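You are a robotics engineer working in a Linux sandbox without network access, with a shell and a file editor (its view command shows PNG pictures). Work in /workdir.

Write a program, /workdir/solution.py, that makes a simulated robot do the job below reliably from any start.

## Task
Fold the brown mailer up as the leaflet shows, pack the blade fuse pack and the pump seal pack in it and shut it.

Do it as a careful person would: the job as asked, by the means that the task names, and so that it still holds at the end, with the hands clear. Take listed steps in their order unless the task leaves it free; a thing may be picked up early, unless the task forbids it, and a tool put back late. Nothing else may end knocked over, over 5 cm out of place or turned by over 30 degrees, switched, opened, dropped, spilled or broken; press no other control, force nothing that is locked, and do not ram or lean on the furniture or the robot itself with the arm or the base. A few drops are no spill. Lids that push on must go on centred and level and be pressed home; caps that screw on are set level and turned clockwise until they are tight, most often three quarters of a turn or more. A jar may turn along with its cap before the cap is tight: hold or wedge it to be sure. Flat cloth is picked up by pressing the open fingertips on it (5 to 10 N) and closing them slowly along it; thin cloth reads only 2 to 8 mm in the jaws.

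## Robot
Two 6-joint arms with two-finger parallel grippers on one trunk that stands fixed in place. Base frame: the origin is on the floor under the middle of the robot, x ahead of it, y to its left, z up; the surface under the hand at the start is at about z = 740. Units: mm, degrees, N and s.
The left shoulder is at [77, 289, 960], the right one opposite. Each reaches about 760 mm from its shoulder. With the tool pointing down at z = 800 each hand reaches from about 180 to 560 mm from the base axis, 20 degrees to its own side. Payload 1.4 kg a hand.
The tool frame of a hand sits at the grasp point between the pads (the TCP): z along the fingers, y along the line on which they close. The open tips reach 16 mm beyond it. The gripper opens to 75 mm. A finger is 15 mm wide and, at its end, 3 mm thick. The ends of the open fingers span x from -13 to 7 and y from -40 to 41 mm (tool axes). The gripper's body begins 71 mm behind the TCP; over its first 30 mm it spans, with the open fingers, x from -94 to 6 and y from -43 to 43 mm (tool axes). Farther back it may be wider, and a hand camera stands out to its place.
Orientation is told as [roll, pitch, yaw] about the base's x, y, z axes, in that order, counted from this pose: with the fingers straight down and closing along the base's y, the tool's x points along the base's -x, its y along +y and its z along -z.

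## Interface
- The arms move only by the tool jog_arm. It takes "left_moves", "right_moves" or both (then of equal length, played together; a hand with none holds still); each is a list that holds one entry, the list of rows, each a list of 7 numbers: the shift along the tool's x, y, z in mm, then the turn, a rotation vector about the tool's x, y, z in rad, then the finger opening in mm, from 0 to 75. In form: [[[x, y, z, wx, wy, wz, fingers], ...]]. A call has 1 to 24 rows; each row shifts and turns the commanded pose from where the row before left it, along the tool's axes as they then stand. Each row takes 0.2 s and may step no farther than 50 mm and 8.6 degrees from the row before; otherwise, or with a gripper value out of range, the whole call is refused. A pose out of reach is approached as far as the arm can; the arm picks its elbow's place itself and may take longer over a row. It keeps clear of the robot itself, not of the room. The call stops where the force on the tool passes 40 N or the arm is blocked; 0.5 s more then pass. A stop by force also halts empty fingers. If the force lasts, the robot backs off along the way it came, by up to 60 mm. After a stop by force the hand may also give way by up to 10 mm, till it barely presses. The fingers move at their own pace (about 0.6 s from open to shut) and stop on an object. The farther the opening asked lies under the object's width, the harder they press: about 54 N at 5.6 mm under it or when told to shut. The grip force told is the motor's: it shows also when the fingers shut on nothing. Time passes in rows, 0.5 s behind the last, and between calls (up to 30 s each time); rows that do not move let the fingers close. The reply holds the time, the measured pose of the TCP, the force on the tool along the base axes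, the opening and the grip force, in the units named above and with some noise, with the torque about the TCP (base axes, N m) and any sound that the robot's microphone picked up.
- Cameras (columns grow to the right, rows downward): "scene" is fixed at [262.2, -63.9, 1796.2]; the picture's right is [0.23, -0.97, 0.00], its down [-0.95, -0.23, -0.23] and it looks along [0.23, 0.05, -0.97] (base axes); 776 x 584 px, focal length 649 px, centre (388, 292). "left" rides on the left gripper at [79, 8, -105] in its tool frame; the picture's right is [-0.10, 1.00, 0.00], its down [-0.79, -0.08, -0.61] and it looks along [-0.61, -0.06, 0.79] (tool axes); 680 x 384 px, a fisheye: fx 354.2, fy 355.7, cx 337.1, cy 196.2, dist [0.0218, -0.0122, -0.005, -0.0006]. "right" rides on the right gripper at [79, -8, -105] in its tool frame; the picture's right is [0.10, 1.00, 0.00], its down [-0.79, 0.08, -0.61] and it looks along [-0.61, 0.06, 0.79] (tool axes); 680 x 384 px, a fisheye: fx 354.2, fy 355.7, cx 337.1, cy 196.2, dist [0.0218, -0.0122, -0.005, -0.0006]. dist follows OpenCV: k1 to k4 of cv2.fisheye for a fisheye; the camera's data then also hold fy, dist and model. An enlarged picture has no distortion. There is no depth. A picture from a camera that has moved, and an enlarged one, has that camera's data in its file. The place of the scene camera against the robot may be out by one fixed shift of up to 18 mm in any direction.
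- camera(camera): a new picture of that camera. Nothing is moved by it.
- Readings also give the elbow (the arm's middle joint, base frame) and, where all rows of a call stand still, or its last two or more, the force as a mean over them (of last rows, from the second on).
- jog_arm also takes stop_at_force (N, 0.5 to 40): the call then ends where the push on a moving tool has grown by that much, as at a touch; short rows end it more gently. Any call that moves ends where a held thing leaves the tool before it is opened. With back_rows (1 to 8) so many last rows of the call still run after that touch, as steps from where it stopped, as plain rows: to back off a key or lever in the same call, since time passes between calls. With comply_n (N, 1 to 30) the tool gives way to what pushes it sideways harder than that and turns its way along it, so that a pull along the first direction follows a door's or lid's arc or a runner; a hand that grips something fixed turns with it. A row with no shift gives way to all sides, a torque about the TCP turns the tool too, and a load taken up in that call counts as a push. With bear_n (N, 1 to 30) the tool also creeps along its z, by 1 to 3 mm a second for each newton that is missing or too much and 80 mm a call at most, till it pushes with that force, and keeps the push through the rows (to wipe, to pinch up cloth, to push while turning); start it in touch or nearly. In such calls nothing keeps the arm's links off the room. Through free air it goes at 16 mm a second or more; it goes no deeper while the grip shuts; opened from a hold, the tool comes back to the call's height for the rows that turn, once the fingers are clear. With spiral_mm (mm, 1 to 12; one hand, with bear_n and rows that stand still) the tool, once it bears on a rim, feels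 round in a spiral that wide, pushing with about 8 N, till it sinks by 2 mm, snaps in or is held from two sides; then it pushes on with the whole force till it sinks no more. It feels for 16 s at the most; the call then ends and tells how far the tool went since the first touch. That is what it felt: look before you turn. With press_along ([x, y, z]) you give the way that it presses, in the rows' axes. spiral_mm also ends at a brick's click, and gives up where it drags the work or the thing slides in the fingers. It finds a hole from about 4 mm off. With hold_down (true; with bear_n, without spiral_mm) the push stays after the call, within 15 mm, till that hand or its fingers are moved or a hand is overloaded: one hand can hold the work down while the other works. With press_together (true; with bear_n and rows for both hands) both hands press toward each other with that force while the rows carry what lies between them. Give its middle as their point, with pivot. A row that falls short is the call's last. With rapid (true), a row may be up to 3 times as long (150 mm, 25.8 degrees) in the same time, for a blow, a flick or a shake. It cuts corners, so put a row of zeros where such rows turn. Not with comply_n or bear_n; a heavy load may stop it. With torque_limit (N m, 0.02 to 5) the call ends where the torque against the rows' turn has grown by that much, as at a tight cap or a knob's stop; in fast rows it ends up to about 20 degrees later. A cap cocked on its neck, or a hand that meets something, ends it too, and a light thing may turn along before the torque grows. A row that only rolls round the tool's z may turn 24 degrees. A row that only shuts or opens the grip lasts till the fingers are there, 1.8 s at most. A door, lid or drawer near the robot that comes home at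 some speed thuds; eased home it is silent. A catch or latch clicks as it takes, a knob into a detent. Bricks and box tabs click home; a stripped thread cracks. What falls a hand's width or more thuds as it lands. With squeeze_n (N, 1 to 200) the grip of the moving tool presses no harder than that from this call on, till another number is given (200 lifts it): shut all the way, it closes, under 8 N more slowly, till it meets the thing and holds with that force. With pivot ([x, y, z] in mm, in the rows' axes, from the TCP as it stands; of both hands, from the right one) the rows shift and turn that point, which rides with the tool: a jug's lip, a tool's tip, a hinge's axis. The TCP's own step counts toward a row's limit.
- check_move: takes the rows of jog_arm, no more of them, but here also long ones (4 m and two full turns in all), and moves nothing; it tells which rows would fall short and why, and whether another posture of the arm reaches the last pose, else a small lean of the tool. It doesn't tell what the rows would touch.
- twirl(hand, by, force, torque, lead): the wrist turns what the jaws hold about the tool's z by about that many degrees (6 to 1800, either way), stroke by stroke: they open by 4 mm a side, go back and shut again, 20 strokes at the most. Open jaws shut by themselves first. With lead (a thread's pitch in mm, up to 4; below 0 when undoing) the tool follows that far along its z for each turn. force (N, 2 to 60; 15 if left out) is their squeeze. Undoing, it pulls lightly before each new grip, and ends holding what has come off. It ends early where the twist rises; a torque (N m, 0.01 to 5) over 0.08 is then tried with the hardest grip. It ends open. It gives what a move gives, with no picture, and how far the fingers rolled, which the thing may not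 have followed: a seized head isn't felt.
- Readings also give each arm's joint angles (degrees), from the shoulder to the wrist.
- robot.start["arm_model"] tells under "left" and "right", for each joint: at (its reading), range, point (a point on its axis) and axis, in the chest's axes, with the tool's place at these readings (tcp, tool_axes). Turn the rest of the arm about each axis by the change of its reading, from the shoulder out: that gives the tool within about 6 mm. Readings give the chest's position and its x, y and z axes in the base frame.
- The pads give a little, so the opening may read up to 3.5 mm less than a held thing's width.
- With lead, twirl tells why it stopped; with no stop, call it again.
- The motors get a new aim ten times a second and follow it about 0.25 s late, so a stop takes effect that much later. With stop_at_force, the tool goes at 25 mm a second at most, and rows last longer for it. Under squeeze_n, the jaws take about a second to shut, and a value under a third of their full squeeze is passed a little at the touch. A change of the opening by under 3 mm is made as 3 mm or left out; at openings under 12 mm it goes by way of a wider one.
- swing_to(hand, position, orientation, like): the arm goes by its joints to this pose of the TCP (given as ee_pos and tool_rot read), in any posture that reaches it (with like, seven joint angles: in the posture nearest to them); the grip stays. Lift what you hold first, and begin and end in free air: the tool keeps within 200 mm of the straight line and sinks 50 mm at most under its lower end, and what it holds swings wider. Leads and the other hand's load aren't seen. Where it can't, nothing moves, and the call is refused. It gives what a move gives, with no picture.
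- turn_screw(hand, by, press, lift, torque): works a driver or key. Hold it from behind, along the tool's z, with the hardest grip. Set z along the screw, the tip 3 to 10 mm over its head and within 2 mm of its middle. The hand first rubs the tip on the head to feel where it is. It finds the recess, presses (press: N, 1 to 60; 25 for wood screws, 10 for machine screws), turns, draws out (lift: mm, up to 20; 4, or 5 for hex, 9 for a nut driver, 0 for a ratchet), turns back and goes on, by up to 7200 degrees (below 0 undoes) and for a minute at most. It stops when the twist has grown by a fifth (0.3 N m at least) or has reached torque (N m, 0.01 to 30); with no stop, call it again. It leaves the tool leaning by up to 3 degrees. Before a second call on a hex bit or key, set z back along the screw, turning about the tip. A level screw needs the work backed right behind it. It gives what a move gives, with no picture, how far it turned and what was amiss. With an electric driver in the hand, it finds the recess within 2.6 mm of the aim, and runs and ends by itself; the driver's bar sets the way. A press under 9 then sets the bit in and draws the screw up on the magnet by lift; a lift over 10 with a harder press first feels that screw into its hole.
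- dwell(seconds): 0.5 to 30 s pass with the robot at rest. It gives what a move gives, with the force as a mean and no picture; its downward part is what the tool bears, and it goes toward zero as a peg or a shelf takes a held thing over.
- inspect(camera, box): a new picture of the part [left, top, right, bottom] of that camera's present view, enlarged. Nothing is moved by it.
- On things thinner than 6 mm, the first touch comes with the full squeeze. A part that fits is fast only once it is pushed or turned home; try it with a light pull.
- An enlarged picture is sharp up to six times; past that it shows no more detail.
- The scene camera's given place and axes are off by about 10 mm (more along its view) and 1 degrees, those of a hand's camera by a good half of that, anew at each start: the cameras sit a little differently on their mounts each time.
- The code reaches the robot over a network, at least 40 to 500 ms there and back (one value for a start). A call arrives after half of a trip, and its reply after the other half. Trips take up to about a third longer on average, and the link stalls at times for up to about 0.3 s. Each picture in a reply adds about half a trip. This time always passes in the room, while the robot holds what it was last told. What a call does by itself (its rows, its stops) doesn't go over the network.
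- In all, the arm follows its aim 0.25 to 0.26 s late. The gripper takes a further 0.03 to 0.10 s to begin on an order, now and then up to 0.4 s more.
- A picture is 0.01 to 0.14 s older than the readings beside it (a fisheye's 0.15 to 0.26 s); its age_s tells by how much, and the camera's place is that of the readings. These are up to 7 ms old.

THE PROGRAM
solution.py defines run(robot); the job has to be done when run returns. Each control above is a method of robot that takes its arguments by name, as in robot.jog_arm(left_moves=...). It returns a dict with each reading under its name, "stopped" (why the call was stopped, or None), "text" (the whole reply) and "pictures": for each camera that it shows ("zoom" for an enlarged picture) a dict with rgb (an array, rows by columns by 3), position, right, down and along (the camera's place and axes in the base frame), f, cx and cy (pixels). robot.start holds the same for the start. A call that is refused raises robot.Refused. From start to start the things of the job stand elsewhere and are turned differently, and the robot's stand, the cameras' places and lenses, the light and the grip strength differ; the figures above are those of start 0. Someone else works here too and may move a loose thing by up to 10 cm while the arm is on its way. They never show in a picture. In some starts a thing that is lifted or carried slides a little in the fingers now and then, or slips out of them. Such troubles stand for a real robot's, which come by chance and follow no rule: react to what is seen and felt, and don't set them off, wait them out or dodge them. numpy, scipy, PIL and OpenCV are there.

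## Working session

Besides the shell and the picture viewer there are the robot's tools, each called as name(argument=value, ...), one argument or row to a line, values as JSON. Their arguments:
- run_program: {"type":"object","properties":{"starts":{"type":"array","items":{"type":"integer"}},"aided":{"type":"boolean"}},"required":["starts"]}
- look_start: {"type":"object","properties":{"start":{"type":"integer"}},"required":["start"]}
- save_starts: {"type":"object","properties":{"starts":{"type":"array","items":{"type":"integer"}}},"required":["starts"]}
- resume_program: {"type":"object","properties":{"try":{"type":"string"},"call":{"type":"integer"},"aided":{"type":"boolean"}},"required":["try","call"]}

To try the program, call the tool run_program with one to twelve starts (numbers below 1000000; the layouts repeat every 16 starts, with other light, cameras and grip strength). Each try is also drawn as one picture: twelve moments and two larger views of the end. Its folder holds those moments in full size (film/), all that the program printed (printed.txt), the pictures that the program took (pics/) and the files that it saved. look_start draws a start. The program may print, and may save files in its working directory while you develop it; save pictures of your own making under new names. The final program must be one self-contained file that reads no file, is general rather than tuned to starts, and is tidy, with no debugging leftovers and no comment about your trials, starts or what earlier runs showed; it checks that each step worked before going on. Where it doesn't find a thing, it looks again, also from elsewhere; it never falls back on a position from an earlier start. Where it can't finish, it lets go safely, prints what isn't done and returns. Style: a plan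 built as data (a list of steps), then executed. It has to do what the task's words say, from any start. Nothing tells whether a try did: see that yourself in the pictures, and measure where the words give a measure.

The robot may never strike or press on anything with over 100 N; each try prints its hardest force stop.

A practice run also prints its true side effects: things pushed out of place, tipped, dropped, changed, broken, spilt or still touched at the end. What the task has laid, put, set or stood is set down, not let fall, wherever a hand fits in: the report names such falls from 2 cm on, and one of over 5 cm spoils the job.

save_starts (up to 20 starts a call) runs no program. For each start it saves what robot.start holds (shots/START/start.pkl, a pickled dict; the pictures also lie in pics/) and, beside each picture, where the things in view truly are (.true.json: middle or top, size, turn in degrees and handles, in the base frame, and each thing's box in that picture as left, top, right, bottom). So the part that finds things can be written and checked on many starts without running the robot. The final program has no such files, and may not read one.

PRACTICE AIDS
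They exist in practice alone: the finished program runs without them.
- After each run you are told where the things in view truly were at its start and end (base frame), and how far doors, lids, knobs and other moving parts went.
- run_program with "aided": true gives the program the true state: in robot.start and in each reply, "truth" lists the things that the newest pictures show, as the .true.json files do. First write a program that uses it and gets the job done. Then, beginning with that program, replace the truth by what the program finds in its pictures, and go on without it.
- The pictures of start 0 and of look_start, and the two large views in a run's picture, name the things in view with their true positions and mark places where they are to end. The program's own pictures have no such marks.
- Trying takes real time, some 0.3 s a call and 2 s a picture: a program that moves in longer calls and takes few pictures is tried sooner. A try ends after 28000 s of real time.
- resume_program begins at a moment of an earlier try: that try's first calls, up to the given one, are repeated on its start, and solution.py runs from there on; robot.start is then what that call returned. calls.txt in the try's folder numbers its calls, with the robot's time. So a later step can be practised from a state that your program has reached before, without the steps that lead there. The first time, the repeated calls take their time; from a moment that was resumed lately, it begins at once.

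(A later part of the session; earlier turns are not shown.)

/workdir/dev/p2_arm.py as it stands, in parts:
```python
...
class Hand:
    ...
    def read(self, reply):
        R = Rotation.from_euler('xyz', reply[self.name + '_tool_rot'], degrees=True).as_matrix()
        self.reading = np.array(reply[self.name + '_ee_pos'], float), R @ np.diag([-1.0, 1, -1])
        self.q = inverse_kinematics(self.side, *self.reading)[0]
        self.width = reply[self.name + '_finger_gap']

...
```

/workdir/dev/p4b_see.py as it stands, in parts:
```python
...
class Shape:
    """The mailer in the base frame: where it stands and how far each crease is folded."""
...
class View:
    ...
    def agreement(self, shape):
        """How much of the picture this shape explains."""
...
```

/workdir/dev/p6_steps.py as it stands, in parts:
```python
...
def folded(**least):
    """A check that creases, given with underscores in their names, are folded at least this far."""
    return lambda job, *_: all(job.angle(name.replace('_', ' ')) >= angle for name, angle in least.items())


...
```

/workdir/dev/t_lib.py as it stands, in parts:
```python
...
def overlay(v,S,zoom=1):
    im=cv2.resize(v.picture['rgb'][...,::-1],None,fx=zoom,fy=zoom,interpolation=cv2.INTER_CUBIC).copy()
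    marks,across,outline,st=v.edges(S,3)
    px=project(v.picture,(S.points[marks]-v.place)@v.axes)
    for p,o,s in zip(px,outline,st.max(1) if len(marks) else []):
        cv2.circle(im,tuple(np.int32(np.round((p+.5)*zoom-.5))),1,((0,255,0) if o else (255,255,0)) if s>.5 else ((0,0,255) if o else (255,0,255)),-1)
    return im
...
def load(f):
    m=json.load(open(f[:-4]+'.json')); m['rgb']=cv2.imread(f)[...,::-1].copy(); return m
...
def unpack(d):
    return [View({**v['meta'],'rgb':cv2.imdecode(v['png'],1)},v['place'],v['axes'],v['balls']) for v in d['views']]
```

View /workdir/runs/073_start12/film.png

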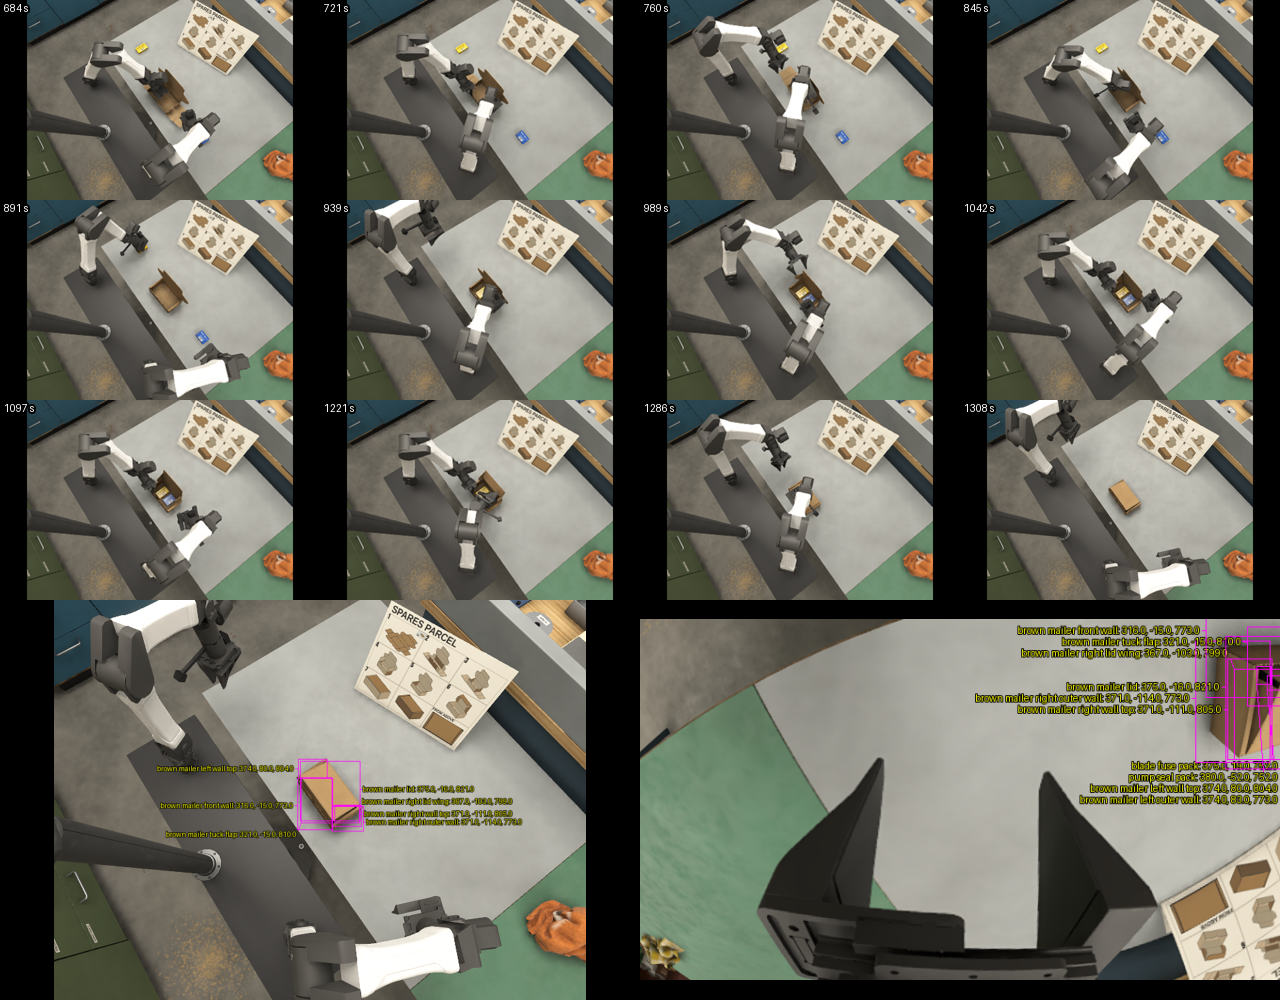

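```bash
cd /workdir; cat > /tmp/t4.py <<'E'
exec(open('/workdir/dev/t_lib.py').read())
d=pickle.load(open(sys.argv[1],'rb')); V=unpack(d); S=Shape(*d['after'])
T=Shape(S.origin,S.yaw,{**S.angles,'lid':d['ang']['lid'],'tuck':d['ang']['tuck']})
rows=[]
for sh in (S,T):
    ims=[overlay(v,sh,1) for v in V]; ims=[cv2.resize(i,None,fx=384/i.shape[0],fy=384/i.shape[0]) for i in ims]
    ims=[ims[0]]+[i[:, 120:620] for i in ims[1:]]; rows.append(np.hstack(ims))
cv2.imwrite('/tmp/m.png',np.vstack(rows))
for a in range(55,100,4): print(a,[round(v.agreement(Shape(S.origin,S.yaw,{**S.angles,'lid':a,'tuck':min(104,180-a)}))) for v in V],[round(v.agreement(S.folded('lid',a))) for v in V])
E
python3 /tmp/t4.py runs/073_start12/see_0681.pkl
```

```text
55 [151, 65, 36] [112, 61, 27]
59 [155, 69, 44] [103, 64, 38]
63 [166, 72, 58] [114, 67, 52]
67 [215, 100, 79] [161, 88, 71]
71 [206, 103, 101] [158, 95, 96]
75 [201, 87, 107] [162, 79, 107]
79 [217, 81, 89] [171, 84, 91]
83 [207, 78, 81] [193, 81, 82]
87 [204, 69, 75] [203, 69, 75]
91 [195, 80, 83] [195, 80, 83]
95 [189, 81, 86] [188, 81, 86]
99 [183, 87, 84] [182, 86, 83]
```

View /tmp/m.png

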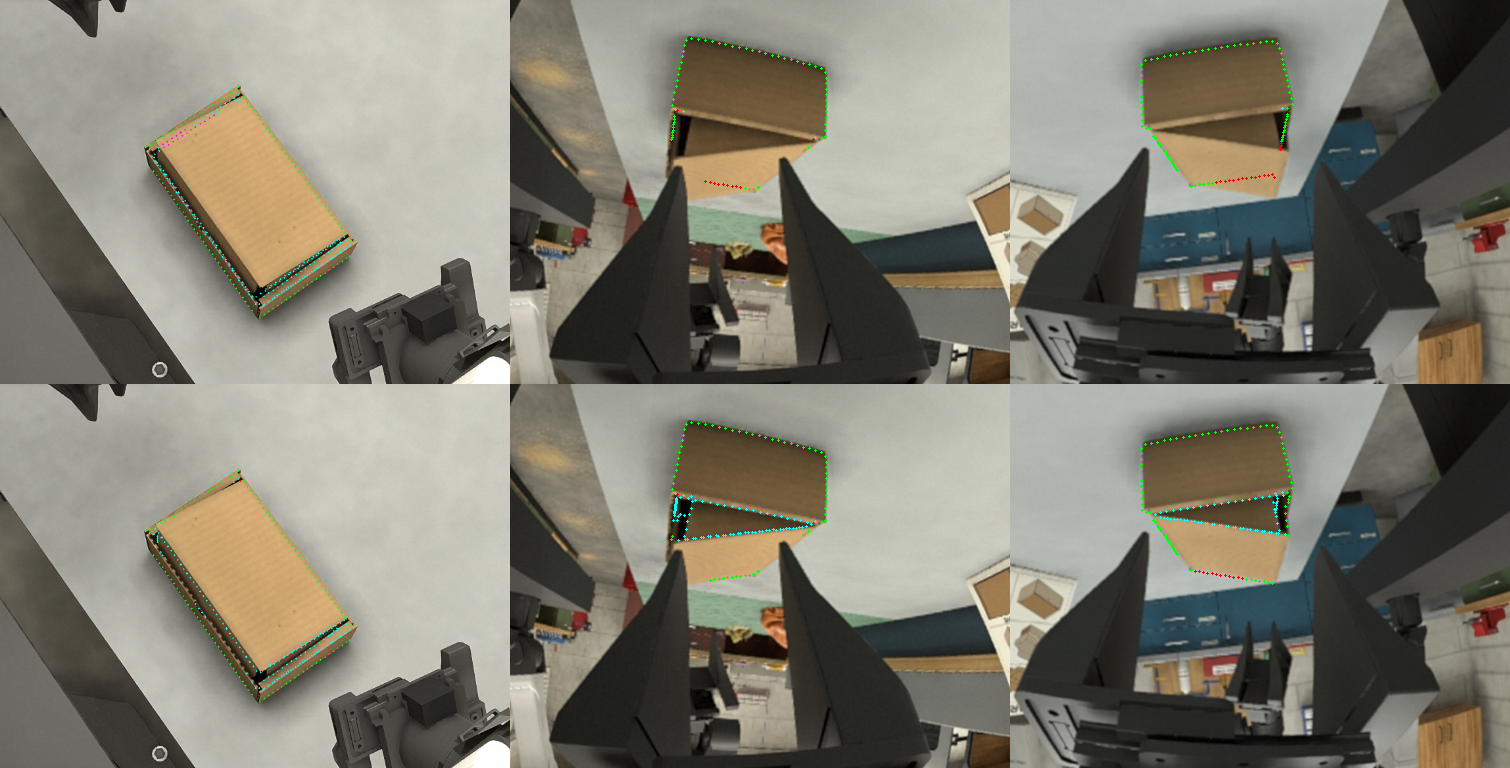

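```bash
cd /workdir; wc -l dev/p*.py dev/dbg.py; cat dev/p1_geom.py dev/p2_arm.py
```

```text
   61 dev/p1_geom.py
  285 dev/p2_arm.py
   77 dev/p3_mailer.py
  104 dev/p4_vision.py
  235 dev/p4b_see.py
  286 dev/p5_base.py
  581 dev/p6_steps.py
  164 dev/dbg.py
 1793 total
"""Fold a flat mailer into a box, pack two small packs in it and shut it, with two soft arms.

Work is planned in the mailer's frame: u along the box to the right, v toward the lid, w up, from the
middle of its floor. Moves are written for the right hand and mirrored for the left one.
"""
import itertools
import re

import cv2
import numpy as np
from scipy.optimize import least_squares
from scipy.spatial.transform import Rotation

TABLE = 740.0
UP = np.array([0.0, 0.0, 1.0])
SIDE = {'left': -1, 'right': 1}
OTHER = {'left': 'right', 'right': 'left'}


class Failed(Exception):
    """A step did not work."""


# ---------------------------------------------------------------- geometry

def vec(*parts):
    return np.array(parts, float)


def unit(v):
    return np.asarray(v, float) / np.linalg.norm(v)


def rot(v):
    return Rotation.from_rotvec(v).as_matrix()


def rotvec(R):
    return Rotation.from_matrix(R).as_rotvec()


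def rotz(degrees):
    return rot(UP * np.radians(degrees))


def cos(degrees):
    return np.cos(np.radians(degrees))


def sin(degrees):
    return np.sin(np.radians(degrees))


def attitude(side, roll, out=0.0, forward=0.0, over=0.0):
    """Tool axes in the mailer's frame. The tool points down; at roll 0 it closes along u with its camera
    toward the robot, at roll 90 along v with its camera outward. It then leans outward and toward the robot,
    and last is turned over toward the robot about u."""
    down = np.array([[0.0, -1, 0], [-1, 0, 0], [0, 0, -1]])
    R = rot(np.radians([over, 0, 0])) @ rot(np.radians([forward, out, 0])) @ rotz(roll) @ down
    return np.diag([side, 1, 1]) @ R @ np.diag([1, side, 1])


# ---------------------------------------------------------------- the arms

LIMITS = np.array([[-148, 173], [-88, 118], [2, 175], [-88, 88], [2, 178], [-118, 118]], float)
UPPER_ARM, FOREARM, WRIST_LINK, ELBOW_BEND = 264.0, 252.2, 74.0, np.radians(13.75)
WRIST = vec(-44, 0, -166)
STIFFNESS = np.radians([80, 80, 80, 10, 10, 10])    # N m per degree
FRICTION = vec(0.33, 1.25, 0.85, 0.9, 0.65, 0.6)    # degrees by which a moving joint trails its command
DROOP = vec(0, -0.08, -0.2, 0.05, 0, 0)
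SAG = vec(0, 0.06, 0.1, 0.25, 0.3, 0)               # degrees per N m that the readings do not show
SLACK = vec(0.2, 0.04, 0, 0.02, 0.08, 0.07)
ROW_TIME = 0.2
CHEST = 170, 875                                    # the robot's chest fills what is behind this x and under this z
HULL = np.array([(0, 0, 16)] + [(x, y, z) for x, half, z in ((6, 60, -50), (-94, 45, -60), (100, 22, -98), (100, 22, -125),
                                                             (-44, 35, -170)) for y in (-half, half)], float)


def forward_kinematics(side, q):
    """TCP, tool axes, and each joint's axis and a point on it."""
    q1, q2, q3, q4, q5, q6 = np.radians(q)
    out = vec(np.cos(q1), side * np.sin(q1), 0)
    across = vec(-out[1], out[0], 0)

    def way(a):
        return out * np.sin(a) + UP * np.cos(a)

    foot = vec(60, -300 * side, 960)
    shoulder = foot + 20 * out
    elbow = shoulder + UPPER_ARM * way(q2)
    knuckle = elbow + FOREARM * way(q2 + q3 - ELBOW_BEND)
    link, normal = way(q2 + q3 + q4), way(q2 + q3 + q4 - np.pi / 2)
    wrist = knuckle + WRIST_LINK * link
    z = link * np.sin(q5) + side * across * np.cos(q5)
    x = -normal * np.cos(q6) - side * np.cross(z, normal) * np.sin(q6)
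    R = np.c_[x, np.cross(z, x), z]
    axes = np.array([side * UP, across, across, across, -side * normal, side * z])
    return wrist - R @ WRIST, R, axes, np.array([foot, shoulder, elbow, knuckle, wrist, wrist])


def inverse_kinematics(side, p, R):
    """Joint angles, and their least margin to a limit in degrees (below zero: out of reach)."""
    v = p + R @ WRIST - vec(60, -300 * side, 960)
    out = unit([v[0], v[1], 0])
    z = R[:, 2]
    a = np.arctan2(z @ out, z[2]) % (2 * np.pi)
    link, normal = out * np.sin(a) + UP * np.cos(a), UP * np.sin(a) - out * np.cos(a)
    q5 = np.arctan2(z @ link, side * z @ np.cross(UP, out))
    q6 = np.arctan2(-side * R[:, 0] @ np.cross(z, normal), -R[:, 0] @ normal)
    w = v - 20 * out - WRIST_LINK * link
    reach = np.hypot(w @ out, w[2])
    bend = np.arccos(np.clip((reach ** 2 - UPPER_ARM ** 2 - FOREARM ** 2) / (2 * UPPER_ARM * FOREARM), -1, 1))
    q2 = np.arctan2(w @ out, w[2]) % (2 * np.pi)
    q2 -= np.arctan2(FOREARM * np.sin(bend), UPPER_ARM + FOREARM * np.cos(bend))
    q3 = bend + ELBOW_BEND
    q = np.degrees([side * np.arctan2(v[1], v[0]), q2, q3, a - q2 - q3, q5, q6])
    return q, min((q - LIMITS[:, 0]).min(), (LIMITS[:, 1] - q).min(), (505 - reach) / 2)


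def levers(side, q, point):
    """Joint torques in N m for each newton along the base's axes at a point of the tool."""
    p, R, axes, origins = forward_kinematics(side, q)
    return np.cross(axes, (p + R @ point - origins) / 1000)


def weight_torques(side, q):
    p, R, axes, at = forward_kinematics(side, q)
    masses = ((1.2, (at[1] + at[2]) / 2, 2), (1.0, (at[2] + at[3]) / 2, 3), (0.45, at[3], 3), (0.4, at[4], 4),
              (0.75, p + R @ vec(-44, 0, -90), 6))
    torques = np.zeros(6)
    for mass, centre, joints in masses:
        torques[:joints] -= 9.81 * mass * np.cross(axes, (centre - at) / 1000)[:joints, 2]
    return torques


class Aim:
    """Where a fingertip is to be in the base frame, and the force it is to exert there.
    finger: -1 or 1 for the tip on that side of the tool's y, 0 for the middle between the tips."""

    def __init__(self, tip, R, gap, finger=0, push=(0, 0, 0), pace=150.0):
        self.tip, self.R, self.gap, self.finger, self.pace = np.array(tip, float), R, gap, finger, pace
        self.push = np.array(push, float)

    @property
    def point(self):
        return vec(1, self.finger * self.gap / 2, 16)

    @property
    def tcp(self):
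        return self.tip - self.R @ self.point

    def margin(self, side):
        """How freely the arm takes this pose: below zero it meets a joint's limit or the robot's chest."""
        hull = self.tcp + HULL @ self.R.T
        clear = np.maximum(hull[:, 0] - CHEST[0], hull[:, 2] - CHEST[1]).min()
        q, slack = inverse_kinematics(side, self.tcp, self.R)
        return min(slack, q[4] - 12, clear / 3)

    def by_finger(self, finger):
        shift = self.R[:, 1] * (finger - self.finger) * self.gap / 2
        return Aim(self.tip + shift, self.R, self.gap, finger, self.push, self.pace)

    def rows_to(self, goal):
        start = self.by_finger(goal.finger)
        step = goal.pace * ROW_TIME
        turn = np.linalg.norm(rotvec(start.R.T @ goal.R))
        load = np.linalg.norm((goal.push - start.push) * vec(1, 1, 0.3))
        return int(np.ceil(max(1, np.linalg.norm(goal.tip - start.tip) / step, turn / min(0.13, step / 70), load / 1.2,
                               abs(goal.gap - start.gap) / 20 * abs(goal.finger))))

    def toward(self, goal, rows):
        start = self.by_finger(goal.finger)
        turn = rotvec(start.R.T @ goal.R)
        for t in np.arange(1, rows + 1) / rows:
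            yield Aim(start.tip + t * (goal.tip - start.tip), start.R @ rot(t * turn),
                      start.gap + t * (goal.gap - start.gap), goal.finger,
                      start.push + t * (goal.push - start.push), goal.pace)


class Hand:
    """One arm, with what is known of the difference between its readings and its true pose."""

    def __init__(self, name, reply):
        self.name, self.side = name, SIDE[name]
        self.offset, self.sag, self.slack, self.heading = np.zeros(6), SAG, SLACK, np.zeros(6)
        self.read(reply)
        self.opening = float(min(75, self.width))
        self.command, self.aim = self.reading, Aim(*self.reading, self.opening)
        self.aim = self.here()
        place, axes = camera_pose(reply['pictures'][name])
        p, R = self.reading
        self.lens = self.mount = R.T @ (place - p), rot(rotvec(R.T @ axes))

    def read(self, reply):
        R = Rotation.from_euler('xyz', reply[self.name + '_tool_rot'], degrees=True).as_matrix()
        self.reading = np.array(reply[self.name + '_ee_pos'], float), R @ np.diag([-1.0, 1, -1])
        self.q = inverse_kinematics(self.side, *self.reading)[0]
        self.width = reply[self.name + '_finger_gap']

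    def flex(self, q, heading, load=0.0):
        return self.offset + self.sag * (weight_torques(self.side, q) - load) - self.slack * heading

    def joints(self):
        return self.q + self.flex(self.q, self.heading, levers(self.side, self.q, self.aim.point) @ self.aim.push)

    def pose(self):
        return forward_kinematics(self.side, self.joints())[:2]

    def here(self, finger=0):
        p, R = self.pose()
        return Aim(p + R @ vec(1, 0, 16), R, self.opening).by_finger(finger)

    def camera(self):
        p, R = self.pose()
        return p + R @ self.lens[0], R @ self.lens[1]

    def balls(self, whole=True):
        """Rows of centre and radius of balls that cover the gripper; if whole, also its camera and the arm."""
        parts = [(x, y, -80, 34) for x in (-70, -20) for y in (-45, 0, 45)]
        for z, thick, back in ((11, 3, -9), (0, 5, -20), (-13, 9, -32), (-28, 16, -46), (-46, 26, -80)):
            parts += [(x, side * (self.width + thick) / 2, z, thick / 2 + 8) for side in (-1, 1)
                      for x in np.linspace(2, back + 4, 4)]
        if whole:
            parts += [(87, 0, -115, 30), (55, 0, -120, 18), (25, 0, -120, 18), (-44, 0, -125, 48), (0, 0, -190, 55)]
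        parts, (p, R) = np.array(parts, float), self.pose()
        parts[:, :3] = p + parts[:, :3] @ R.T
        joints = forward_kinematics(self.side, self.q)[3]
        links = [(*point, 58) for a, b in zip(joints[1:4], joints[2:5]) for point in np.linspace(a, b, 7)]
        return np.r_[parts, links] if whole else parts

    def commands(self, aims):
        """For each aim the pose to command: ahead of it by the joints' friction and by their give under its push."""
        before = inverse_kinematics(self.side, self.aim.tcp, self.aim.R)[0]
        load = levers(self.side, before, self.aim.point) @ self.aim.push
        heading, opening = self.heading, self.opening
        for k, aim in enumerate(aims):
            q = inverse_kinematics(self.side, aim.tcp, aim.R)[0]
            torque = levers(self.side, q, aim.point) @ aim.push
            travel = q - (before if k else self.joints())
            heading = np.where(np.abs(torque - load) > 0.03, np.sign(torque - load), heading)
            heading = np.where(np.abs(travel) > (0.015 if k else 0.12), np.sign(travel), heading)
            before, load = q, torque
            q = q - self.flex(q, heading, torque) + DROOP + FRICTION * heading + torque / STIFFNESS
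            final = aims[-1].gap
            if abs(aim.gap - opening) >= 3 and (aim.gap == final or abs(aim.gap - final) >= 3):
                opening = float(aim.gap)
            yield forward_kinematics(self.side, q)[:2], aim, heading, opening


def jog_rows(start, goal, opening, count):
    (p0, R0), (p1, R1) = start, goal
    shift, turn = R0.T @ (p1 - p0) / count, rotvec(R0.T @ R1) / count
    return [[*map(float, rot(-k * turn) @ shift), *map(float, turn), opening] for k in range(count)]


def jog_count(start, goal):
    (p0, R0), (p1, R1) = start, goal
    return int(np.ceil(max(np.linalg.norm(p1 - p0) / 48, np.linalg.norm(rotvec(R0.T @ R1)) / 0.145, 1)))


class Rig:
    """Both arms and the cameras."""

    def __init__(self, robot):
        self.robot = robot
        self.hands = {name: Hand(name, robot.start) for name in SIDE}
        self.clicks = 0

    def take(self, reply):
        for hand in self.hands.values():
            hand.read(reply)
        self.clicks += reply['text'].count('click')
        return reply

    def move(self, paths, carrying=False, **options):
        """Lead each hand through its list of aims, both in step. False if the robot stopped on the way."""
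        aims = {name: [self.hands[name].aim] for name in paths}
        for k in range(max(map(len, paths.values()))):
            goals = {name: path[min(k, len(path) - 1)] for name, path in paths.items()}
            rows = max(aims[name][-1].rows_to(goal) for name, goal in goals.items())
            for name, goal in goals.items():
                aims[name] += aims[name][-1].toward(goal, rows)
        steps = list(zip(*[self.hands[name].commands(aims[name][1:]) for name in paths]))
        hands = [self.hands[name] for name in paths]
        while steps:
            rows, sent = {hand.name: [] for hand in hands}, []
            while steps:
                count = max(jog_count(hand.command, step[0]) for hand, step in zip(hands, steps[0]))
                if len(sent) + count > 24:
                    break
                sent += [steps[0]] * count
                for hand, step in zip(hands, steps.pop(0)):
                    rows[hand.name] += jog_rows(hand.command, step[0], step[3], count)
                    hand.command, hand.aim, hand.heading, hand.opening = step
            reply = self.jog(rows, **options)
            slipped = re.search(r'row (\d+).*held thing left', reply['text'])
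            if slipped and not carrying:
                steps = sent[int(slipped.group(1)) - 1:] + steps
            elif reply['stopped'] or 'out of reach' in reply['text']:
                return False
        return True

    def jog(self, rows, **options):
        reply = self.take(self.robot.jog_arm(**{name + '_moves': [part] for name, part in rows.items()}, **options))
        for hand in self.hands.values():
            if reply['stopped'] or f'{hand.name} hand out of reach' in reply['text']:
                self.restart(hand, reply, resume=hand.name not in rows)
        return reply

    def restart(self, hand, reply, resume):
        """Make the commanded pose known again, after a move that did not run as commanded; resume: push on as before."""
        hand.command = hand.reading
        try:
            self.take(self.robot.swing_to(hand=hand.name, position=reply[hand.name + '_ee_pos'],
                                          orientation=reply[hand.name + '_tool_rot'],
                                          like=reply[hand.name + '_joint angles']))
        except self.robot.Refused:
            pass
        aim, hand.aim = hand.aim, hand.here()
        if resume and aim.push.any():
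            self.move({hand.name: [aim]})

    def grip(self, name, opening, squeeze=200):
        """Move the fingers alone; the width at which they come to rest."""
        hand = self.hands[name]
        hand.aim = hand.aim.by_finger(0)
        hand.opening = hand.aim.gap = float(opening)
        for _ in range(3):
            before = hand.width
            self.jog({name: [[0.0] * 6 + [hand.opening]] * 2}, squeeze_n=squeeze)
            if abs(hand.width - before) < 1 or abs(hand.width - opening) < 3.5:
                break
        return hand.width

    def relax(self, name):
        """Let a hand stay where it has got to, without pushing."""
        self.move({name: [self.hands[name].here()]})

    def wait(self, seconds):
        self.take(self.robot.dwell(seconds=seconds))

    def picture(self, camera, box=None):
        if box:
            return self.robot.inspect(camera=camera, box=box)['pictures']['zoom']
        return self.robot.camera(camera=camera)['pictures'][camera]
```

```bash
cd /workdir; cat dev/p3_mailer.py dev/p5_base.py
```

```text
# ---------------------------------------------------------------- the mailer

CARD = 2.7


def mirrored(outline):
    return [(-u, v) for u, v in outline[::-1]]


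def symmetric(half):
    return half + mirrored(half)


def lay_out_panels():
    """name: (parent, a point on the crease, the crease's axis, the outline when flat)."""
    ear = [(95, 59.6), (143.5, 59.6), (147.6, 63.8), (147.6, 101.3), (122.8, 115.5), (95, 117.4)]
    panels = {
        'floor': (None, None, None, symmetric([(98.3, -56.5), (98.3, 56.5)])),
        'front': ('floor', (0, -56.5), (-1, 0), symmetric(
            [(0, -108.7), (5.7, -110.2), (9.5, -114.2), (11.5, -119.5), (95.8, -119.5), (95.8, -56.5)])[:-1]),
        'back': ('floor', (0, 56.5), (1, 0), symmetric([(95.8, 56.5), (95.8, 120)])),
        'lid': ('back', (0, 119.6), (1, 0), symmetric([(87.8, 119.6), (87.8, 229.2)])),
        'tuck': ('lid', (0, 229.2), (1, 0), symmetric(
            [(82.2, 229.2), (82.2, 263.6), (80.8, 270.5), (75.5, 278.4), (68.5, 282.9), (61.5, 284.4)])),
    }
    flaps = (
        ('front ear', 'front', 95, [(u, -v) for u, v in ear[::-1]]),
        ('back ear', 'back', 95, ear),
        ('wing', 'lid', 86.8, [(86.8, 121.8), (96.2, 123), (104, 126.2), (113.2, 132.5), (123, 142.2), (132.4, 154.2),
                               (140.8, 168), (140.8, 202.8), (86.8, 222.4)]),
        ('outer', 'floor', 98.3, [(98.3, -56.7), (104.5, -58.2), (162.3, -58.2), (162.3, 58.2), (104.5, 58.2),
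                                  (98.3, 56.7)]),
        ('top', 'outer', 161.3, [(161.3, -54), (168.1, -54), (168.1, 54), (161.3, 54)]),
        ('inner', 'top', 168.1, [(168.1, -53.8), (229.7, -50.8), (229.7, -41), (232.6, -38.4), (232.6, -20.8),
                                 (229.7, -18), (229.7, 18), (232.6, 20.8), (232.6, 38.4), (229.7, 41), (229.7, 50.8),
                                 (168.1, 53.8)]),
    )
    for name, side in SIDE.items():
        for flap, parent, crease, outline in flaps:
            panels[f'{name} {flap}'] = (parent if parent in panels else f'{name} {parent}', (crease * side, 0),
                                        (0, -side), outline if side > 0 else mirrored(outline))
    return panels


PANELS = lay_out_panels()


def panel_frames(angles):
    """For each panel the turn and shift that take it from the flat blank to where these crease angles put it."""
    frames = {'floor': (np.eye(3), np.zeros(3))}
    for name, (parent, point, axis, _) in PANELS.items():
        if parent:
            R, t = frames[parent]
            fold, crease = rot(np.radians(angles.get(name, 0)) * vec(*axis, 0)), vec(*point, CARD / 2)
            frames[name] = R @ fold, t + R @ (crease - fold @ crease)
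    return frames


# ---------------------------------------------------------------- cameras

def camera_pose(picture):
    return np.array(picture['position'], float), np.c_[picture['right'], picture['down'], picture['along']]


def project(picture, points):
    """Pixels of points given in the camera's frame."""
    x, y, z = np.moveaxis(points, -1, 0)
    if picture.get('model') == 'fisheye':
        radius = np.hypot(x, y) + 1e-9
        angle = np.arctan2(radius, z)
        scale = angle * np.polyval([*picture['dist'][::-1], 1], np.minimum(angle, 1.3) ** 2) / radius
    else:
        scale = 1 / np.maximum(z, 1e-3)
    return np.stack([picture['cx'] + picture['f'] * x * scale,
                     picture['cy'] + picture.get('fy', picture['f']) * y * scale], -1)


# ---------------------------------------------------------------- moves in the mailer's frame

class Way:
    """A hand's path in the mailer's frame, given as for the right hand. What a waypoint omits stays as it was."""

    def __init__(self, job, name):
        self.name, self.hand, self.aims = name, job.rig.hands[name], []
        self.origin, self.M = job.shape.origin, rotz(job.shape.yaw)
        self.flip = vec(self.hand.side, 1, 1)

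    def local(self, aim):
        return self.flip * (self.M.T @ (aim.tip - self.origin))

    def tip(self, finger=None):
        """Where the fingertip has really got to."""
        return self.local(self.hand.here(self.hand.aim.finger if finger is None else finger * self.hand.side))

    def settle(self):
        """Take the place where the fingertip rests as its aim."""
        self.hand.aim.tip = self.hand.here(self.hand.aim.finger).tip
        return self

    def arc(self, hinge, out, radius, angles, force=0.0, thrust=0.0, pace=None, lean=None, up=UP):
        """Swing the fingertip about a crease, pushing along the swing with force and toward the crease with thrust."""
        for k, angle in enumerate(angles):
            radial, ahead = cos(angle) * out + sin(angle) * up, cos(angle) * up - sin(angle) * out
            self.to(hinge + radius * radial, lean and lean(angle), push=force * ahead - thrust * radial, pace=pace)
        return self

    def to(self, tip=None, lean=None, gap=None, finger=None, push=None, pace=None, by=(0, 0, 0)):
        last = self.aims[-1] if self.aims else self.hand.aim
        last = last.by_finger(last.finger if finger is None else finger * self.hand.side)
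        tip = (self.local(last) if tip is None else np.array(tip, float)) + by
        self.aims.append(Aim(self.origin + self.M @ (self.flip * tip),
                             last.R if lean is None else self.M @ attitude(self.hand.side, *lean),
                             last.gap if gap is None else gap, last.finger,
                             last.push if push is None else self.M @ (self.flip * push), pace or last.pace))
        return self


FAST, STEADY, GENTLE, SLOW, CREEP = 200, 60, 40, 25, 10    # mm/s
NONE = (0, 0, 0)
RIGHT, BACK = vec(1, 0, 0), vec(0, 1, 0)
WATCH = (195, -30, 135), (75, 40, 0)    # fingertip and lean from which a free hand looks at the mailer
SURVEY = (    # fingertip, lean and opening for the views that calibrate an arm
    ((60, -20, 110), (0, 0, 0), 75), ((30, 10, 70), (-78, 11, 0), 75), ((130, 60, 70), (-25, 42, 8), 75),
    ((150, -10, 60), (78, 45, 0), 0), ((100, -60, 60), (62, 20, 26), 0), ((70, 60, 80), (0, 9, 38), 0),
    ((30, 20, 60), (125, 35, 5), 0), ((60, 40, 90), (22, 11, -11), 75))
HOLDS = {    # fingertip, lean, opening and height of approach for holding the mailer still
    'back wall': ((45, 102, 0), (90, 35, -12), 0, 50),
    'side flap': ((180, 0, 0), (90, 43, 0), 64, 50),
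    'front wall': ((52, -56.5, 49), (90, 50, 0), 36, 45),
}


class Bench:
    """The hands, what is known of the mailer, and the looks and moves that many steps share."""

    def __init__(self, robot):
        self.rig = Rig(robot)
        self.shape = Shape(vec(400, 0, TABLE), -90, dict.fromkeys(NAMES[1:], 0.0))
        self.scene = np.zeros(3), np.eye(3)    # shift and turn that correct the scene camera's given pose
        self.home = None                       # where the mailer is to stand for the work
        self.holder = self.held = None
        self.locked = set()                    # the sides whose walls have clicked home

    def is_home(self, slack=1):
        return np.abs((self.shape.origin - self.home) / (5, 10, 1)).max() < slack and abs(self.shape.yaw + 90) < 3 * slack

    def way(self, name):
        return Way(self, name)

    def run(self, *ways, **options):
        paths = {way.name: way.aims for way in ways}
        for way in ways:
            way.aims = []
        return self.rig.move(paths, **options)

    def follow(self, way, limit=2.0):
        """Go waypoint by waypoint, adding to the push what it takes to keep the fingertip on its path."""
        extra, path, way.aims = np.zeros(3), way.aims, []
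        for aim in path:
            aim.push = aim.push + extra
            if not self.rig.move({way.name: [aim]}):
                return False
            short = aim.tip - way.hand.here(aim.finger).tip
            extra = extra + 0.09 * short
            extra *= limit / max(limit, np.linalg.norm(extra))
            if short[2] < -18:
                return False
        return True

    def park(self, *names):
        paths = {}
        for name in names:
            hand = self.rig.hands[name]
            above = vec(*hand.aim.tip[:2], max(hand.aim.tip[2], TABLE + 150))
            paths[name] = [Aim(above, hand.aim.R, hand.aim.gap, hand.aim.finger, pace=FAST),
                           Aim((280, -430 * hand.side, TABLE + 185), rotz(-90 - 25 * hand.side) @ attitude(hand.side, 0),
                               hand.aim.gap, pace=FAST)]
        self.rig.move(paths)

    def view(self, camera, enlarged=False):
        hands = self.rig.hands
        balls = np.concatenate([hand.balls(name != camera) for name, hand in hands.items()])
        if camera != 'scene':
            return View(self.rig.picture(camera), *hands[camera].camera(), balls)
        box, whole = None, self.rig.robot.start['pictures']['scene']
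        if enlarged:
            place, axes = camera_pose(whole)
            pixels = project(whole, (self.shape.points - place - self.scene[0]) @ self.scene[1] @ axes)
            size = whole['rgb'].shape[1::-1]
            box = [int(v) for v in np.r_[np.maximum(pixels.min(0) - 35, 0), np.minimum(pixels.max(0) + 35, size)]]
        picture = self.rig.picture(camera, box)
        place, axes = camera_pose(picture)
        return View(picture, place + self.scene[0], self.scene[1] @ axes, balls)

    def measure(self, cameras, expected):
        """Fit the mailer to new pictures; expected gives the likely angles of the creases just worked on."""
        views = [self.view(camera, True) for camera in cameras]
        shape = Shape(self.shape.origin, self.shape.yaw, {**self.shape.angles, **expected})
        play = {name: 1.5 + 4.5 * (name in expected or abs(angle) > 15) for name, angle in shape.angles.items()}
        for name in (f'{side} {part}' for side in self.locked for part in ('outer', 'top', 'inner', 'front ear', 'back ear')):
            shape, play[name] = shape.folded(name, 90), 0.01
        for searching in (False, True):
            if searching:
                wide = [self.view('scene') if camera == 'scene' else view for camera, view in zip(cameras, views)]
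                shape = search(wide, shape, shape.yaw + np.arange(-48, 49, 4))
            fit = refine(views, shape, play, (14, 8, 4))[0]
            for name in (name for name in expected if play[name] > 1):
                fit = scan(views, fit, name, np.arange(-6, 135, 5))
            fit, share, count = refine(views, fit, play, (6, 4, 3))
            if share > 0.6 and count > 60:
                self.shape = fit
                return True
        return False

    def see(self, expected=None):
        """Bring the free hands to where they have the mailer in view, and measure it."""
        free = [name for name in SIDE if name != self.holder]
        for shift in (NONE, (30, -10, 45), (70, 30, 30)):
            ways = [self.way(name).to(*WATCH, None, 0, NONE, FAST, shift).to().to() for name in free]
            ways = [way for way in ways if np.linalg.norm(way.aims[0].tip - way.hand.aim.tip) > 15]
            if ways:
                self.run(*ways)
            if self.measure(['scene'] + free, expected or {}):
                return
        raise Failed('the mailer does not look as it should')

    def find_blank(self):
        """Search the table for the flat blank, with the scene camera and the hands' cameras."""
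        self.park(*SIDE)
        views = [self.view(camera) for camera in ('scene', *SIDE)]
        self.shape = search(views[:1], self.shape, np.arange(-180, 180, 4))
        if views[0].clear(self.shape.points).mean() < 0.5:
            self.shape = search(views, self.shape, np.arange(-180, 180, 4))

    def survey(self):
        """Look at the flat blank from many sides with each hand, and calibrate the arms and the scene camera on it."""
        self.find_blank()
        origin, M = self.shape.origin, rotz(self.shape.yaw)
        scene = self.view('scene', True)
        scene_fit = fit_flat(scene, origin, M)
        views, tips = {}, {}
        for name, hand in self.rig.hands.items():
            views[name], images = [], {0: [], 75: []}
            for tip, lean, gap in SURVEY:
                aim = Aim(origin + rotz(-90) @ (vec(hand.side, 1, 1) * tip), rotz(-90) @ attitude(hand.side, *lean), gap)
                aims = [Aim(aim.tip + (dx, -hand.side * dy, 0), aim.R, gap, pace=FAST)
                        for dx, dy in ((0, 0), (30, 0), (-30, 0), (0, 50), (60, 0), (-50, 50), (60, 60), (100, 30))]
                aims = [aim for aim in aims if aim.margin(hand.side) > 7]
                if aims:
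                    self.rig.move({name: aims[:1] * 4})
                    view = self.view(name)
                    images[gap].append(view.picture['rgb'])
                    fit = fit_flat(view, origin, M)
                    if fit:
                        views[name].append((hand.q, hand.heading, *fit))
            self.park(name)
            if len(views[name]) < 5 or not all(images.values()):
                return False
            tips[name] = view.picture, np.r_[finger_tips(images[75], 2), finger_tips(images[0], 1)]
        origin, yaw, error = calibrate(list(self.rig.hands.values()), views, tips, origin, self.shape.yaw)
        self.shape = Shape(origin, yaw, self.shape.angles)
        if scene_fit:
            place, axes = camera_pose(scene.picture)
            self.scene = origin + rotz(yaw) @ scene_fit[0] - place, rotz(yaw) @ scene_fit[1] @ axes.T
        return error < 1.5 and self.measure(['scene', *SIDE], {})

    def press(self, way, spot, lean, gap, height, force=22):
        """Set the fingertips down on the card and bear on it."""
        way.to(spot, lean, gap, 0, NONE, FAST, UP * height).to(spot, pace=STEADY, by=UP * 10).to(spot, pace=SLOW)
        self.run(way)
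        self.run(way.to(way.tip() - UP * 2, push=-UP * force))

    def release(self, way, height=60):
        way.to(way.tip(), push=-UP * 2).to(by=UP * 8, push=NONE, pace=SLOW).to(by=UP * (height - 8), pace=FAST)
        self.run(way)

    def hold(self, name, part):
        """Hold the mailer still by this part with this hand, and see where it then stands."""
        spot, lean, gap, height = HOLDS[part]
        for tries in itertools.count():
            if (self.holder, self.held) == (name, part) and np.linalg.norm(self.way(name).tip(0) - spot) < 14:
                return
            if tries == 3:
                raise Failed(f'the {name} hand gets no hold on the {part}')
            if self.holder:
                self.let_go()
                self.see()
            way = self.way(name)
            if part == 'front wall':
                way.to((170, -70, 130), lean, gap, 0, NONE, FAST).to(spot, by=(8, 0, height)).to(spot, pace=STEADY)
                self.run(way.to().to())
                self.rig.grip(name, 0, 40)
                grip = way.tip()
                if not self.is_home(2):
                    self.shape = Shape(self.home, -90, self.shape.angles)
                    way = self.way(name).to(grip, lean, pace=GENTLE).to().to()
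                    self.run(way)
                self.run(way.to(way.tip(), push=-UP * 19))
            else:
                self.press(way, spot, lean, gap, height)
            self.holder, self.held = name, part
            self.see()

    def let_go(self):
        """Take the holding hand off the mailer."""
        if not self.holder:
            return
        way, (_, _, gap, height) = self.way(self.holder), HOLDS[self.held]
        if self.held == 'front wall':
            self.run(way.to(way.tip(), push=NONE))
            self.rig.grip(way.name, gap)
            self.run(way.to(by=(8, 0, height), pace=STEADY).to((170, -70, 130), pace=FAST))
        else:
            self.release(way, height)
        self.holder = self.held = None

    def catch(self, way, crease, edge, leans, gap, finger):
        """Draw the pad of an open finger against a flat edge and ease that edge up, twice, to get a good purchase.
        Gives the middle and the radius of the arc on which the fingertip can now lift it."""
        out = unit(edge - crease)
        for lean, height, angles in zip(leans, (50, 10), ((0, 1, 2.5, 6, 3), (0, 1.5))):
            way.to(edge + 6 * out + UP * height, lean, gap, finger, NONE, FAST).to(by=UP * (8 - height), pace=STEADY)
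            self.run(way.to(by=UP * -9, pace=CREEP))
            table = way.tip()[2]
            for force in (3, 6, 8):
                if force < 8 or (way.tip() - edge) @ out > 5:
                    self.run(way.to(edge + UP * (table - 2), push=-force * out))
            radius = (way.settle().tip() - crease) @ out
            hinge = way.tip() - radius * out
            for angle in angles:
                self.run(way.arc(hinge, out, radius, [angle], 0.04 * angle, 3.3, 15))
            if height > 10:
                self.run(way.to(by=9 * out, push=NONE))
        return hinge, radius

    def drag(self, origin, yaw):
        """Slide the mailer to this pose under a fingertip of each hand."""
        force, ways, start = 8, [self.way(name) for name in SIDE], self.shape
        across = rotz(-90 - (start.yaw + yaw) / 2) @ vec(112, 0, 0)
        for way in ways:
            way.to(way.flip * across * way.hand.side + UP * 90, None, 0, 0, NONE, FAST)
            way.aims[-1].R = rotz(-90) @ attitude(way.hand.side, 80, 28, 8)
            way.to(by=UP * -78, pace=STEADY).to(by=UP * -12, pace=SLOW)
        self.run(*ways)
        self.run(*[way.to(way.tip() - UP * 2, push=-UP * force) for way in ways])
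        paths = {way.name: [way.hand.aim] for way in ways}
        for way in ways:
            spot, path = way.flip * way.tip() - UP * 2, paths[way.name]
            for t in np.linspace(0, 1, 7)[1:]:
                tip = start.origin + t * (origin - start.origin) + rotz(start.yaw + t * (yaw - start.yaw)) @ spot
                path.append(Aim(tip, path[0].R, 0, 0, force * (0.4 * unit(tip - path[-1].tip) - UP), STEADY))
            path[-1].tip += min(6, np.linalg.norm(path[-1].tip - path[0].tip)) * unit(path[-1].tip - path[-2].tip)
        self.rig.move(paths)
        for _ in range(2):
            self.rig.move({name: [Aim(hand.aim.tip + (paths[name][-1].tip - hand.here().tip) * vec(1, 1, 0),
                                      hand.aim.R, 0, 0, hand.aim.push, SLOW)] for name, hand in self.rig.hands.items()})
        self.shape = Shape(origin, yaw, start.angles)
        ways = [self.way(name) for name in SIDE]
        for way in ways:
            way.to(way.tip() - UP * 2, push=-UP * force).to(push=NONE).to(by=UP * 10, pace=SLOW).to(by=UP * 80, pace=FAST)
        self.run(*ways)
```

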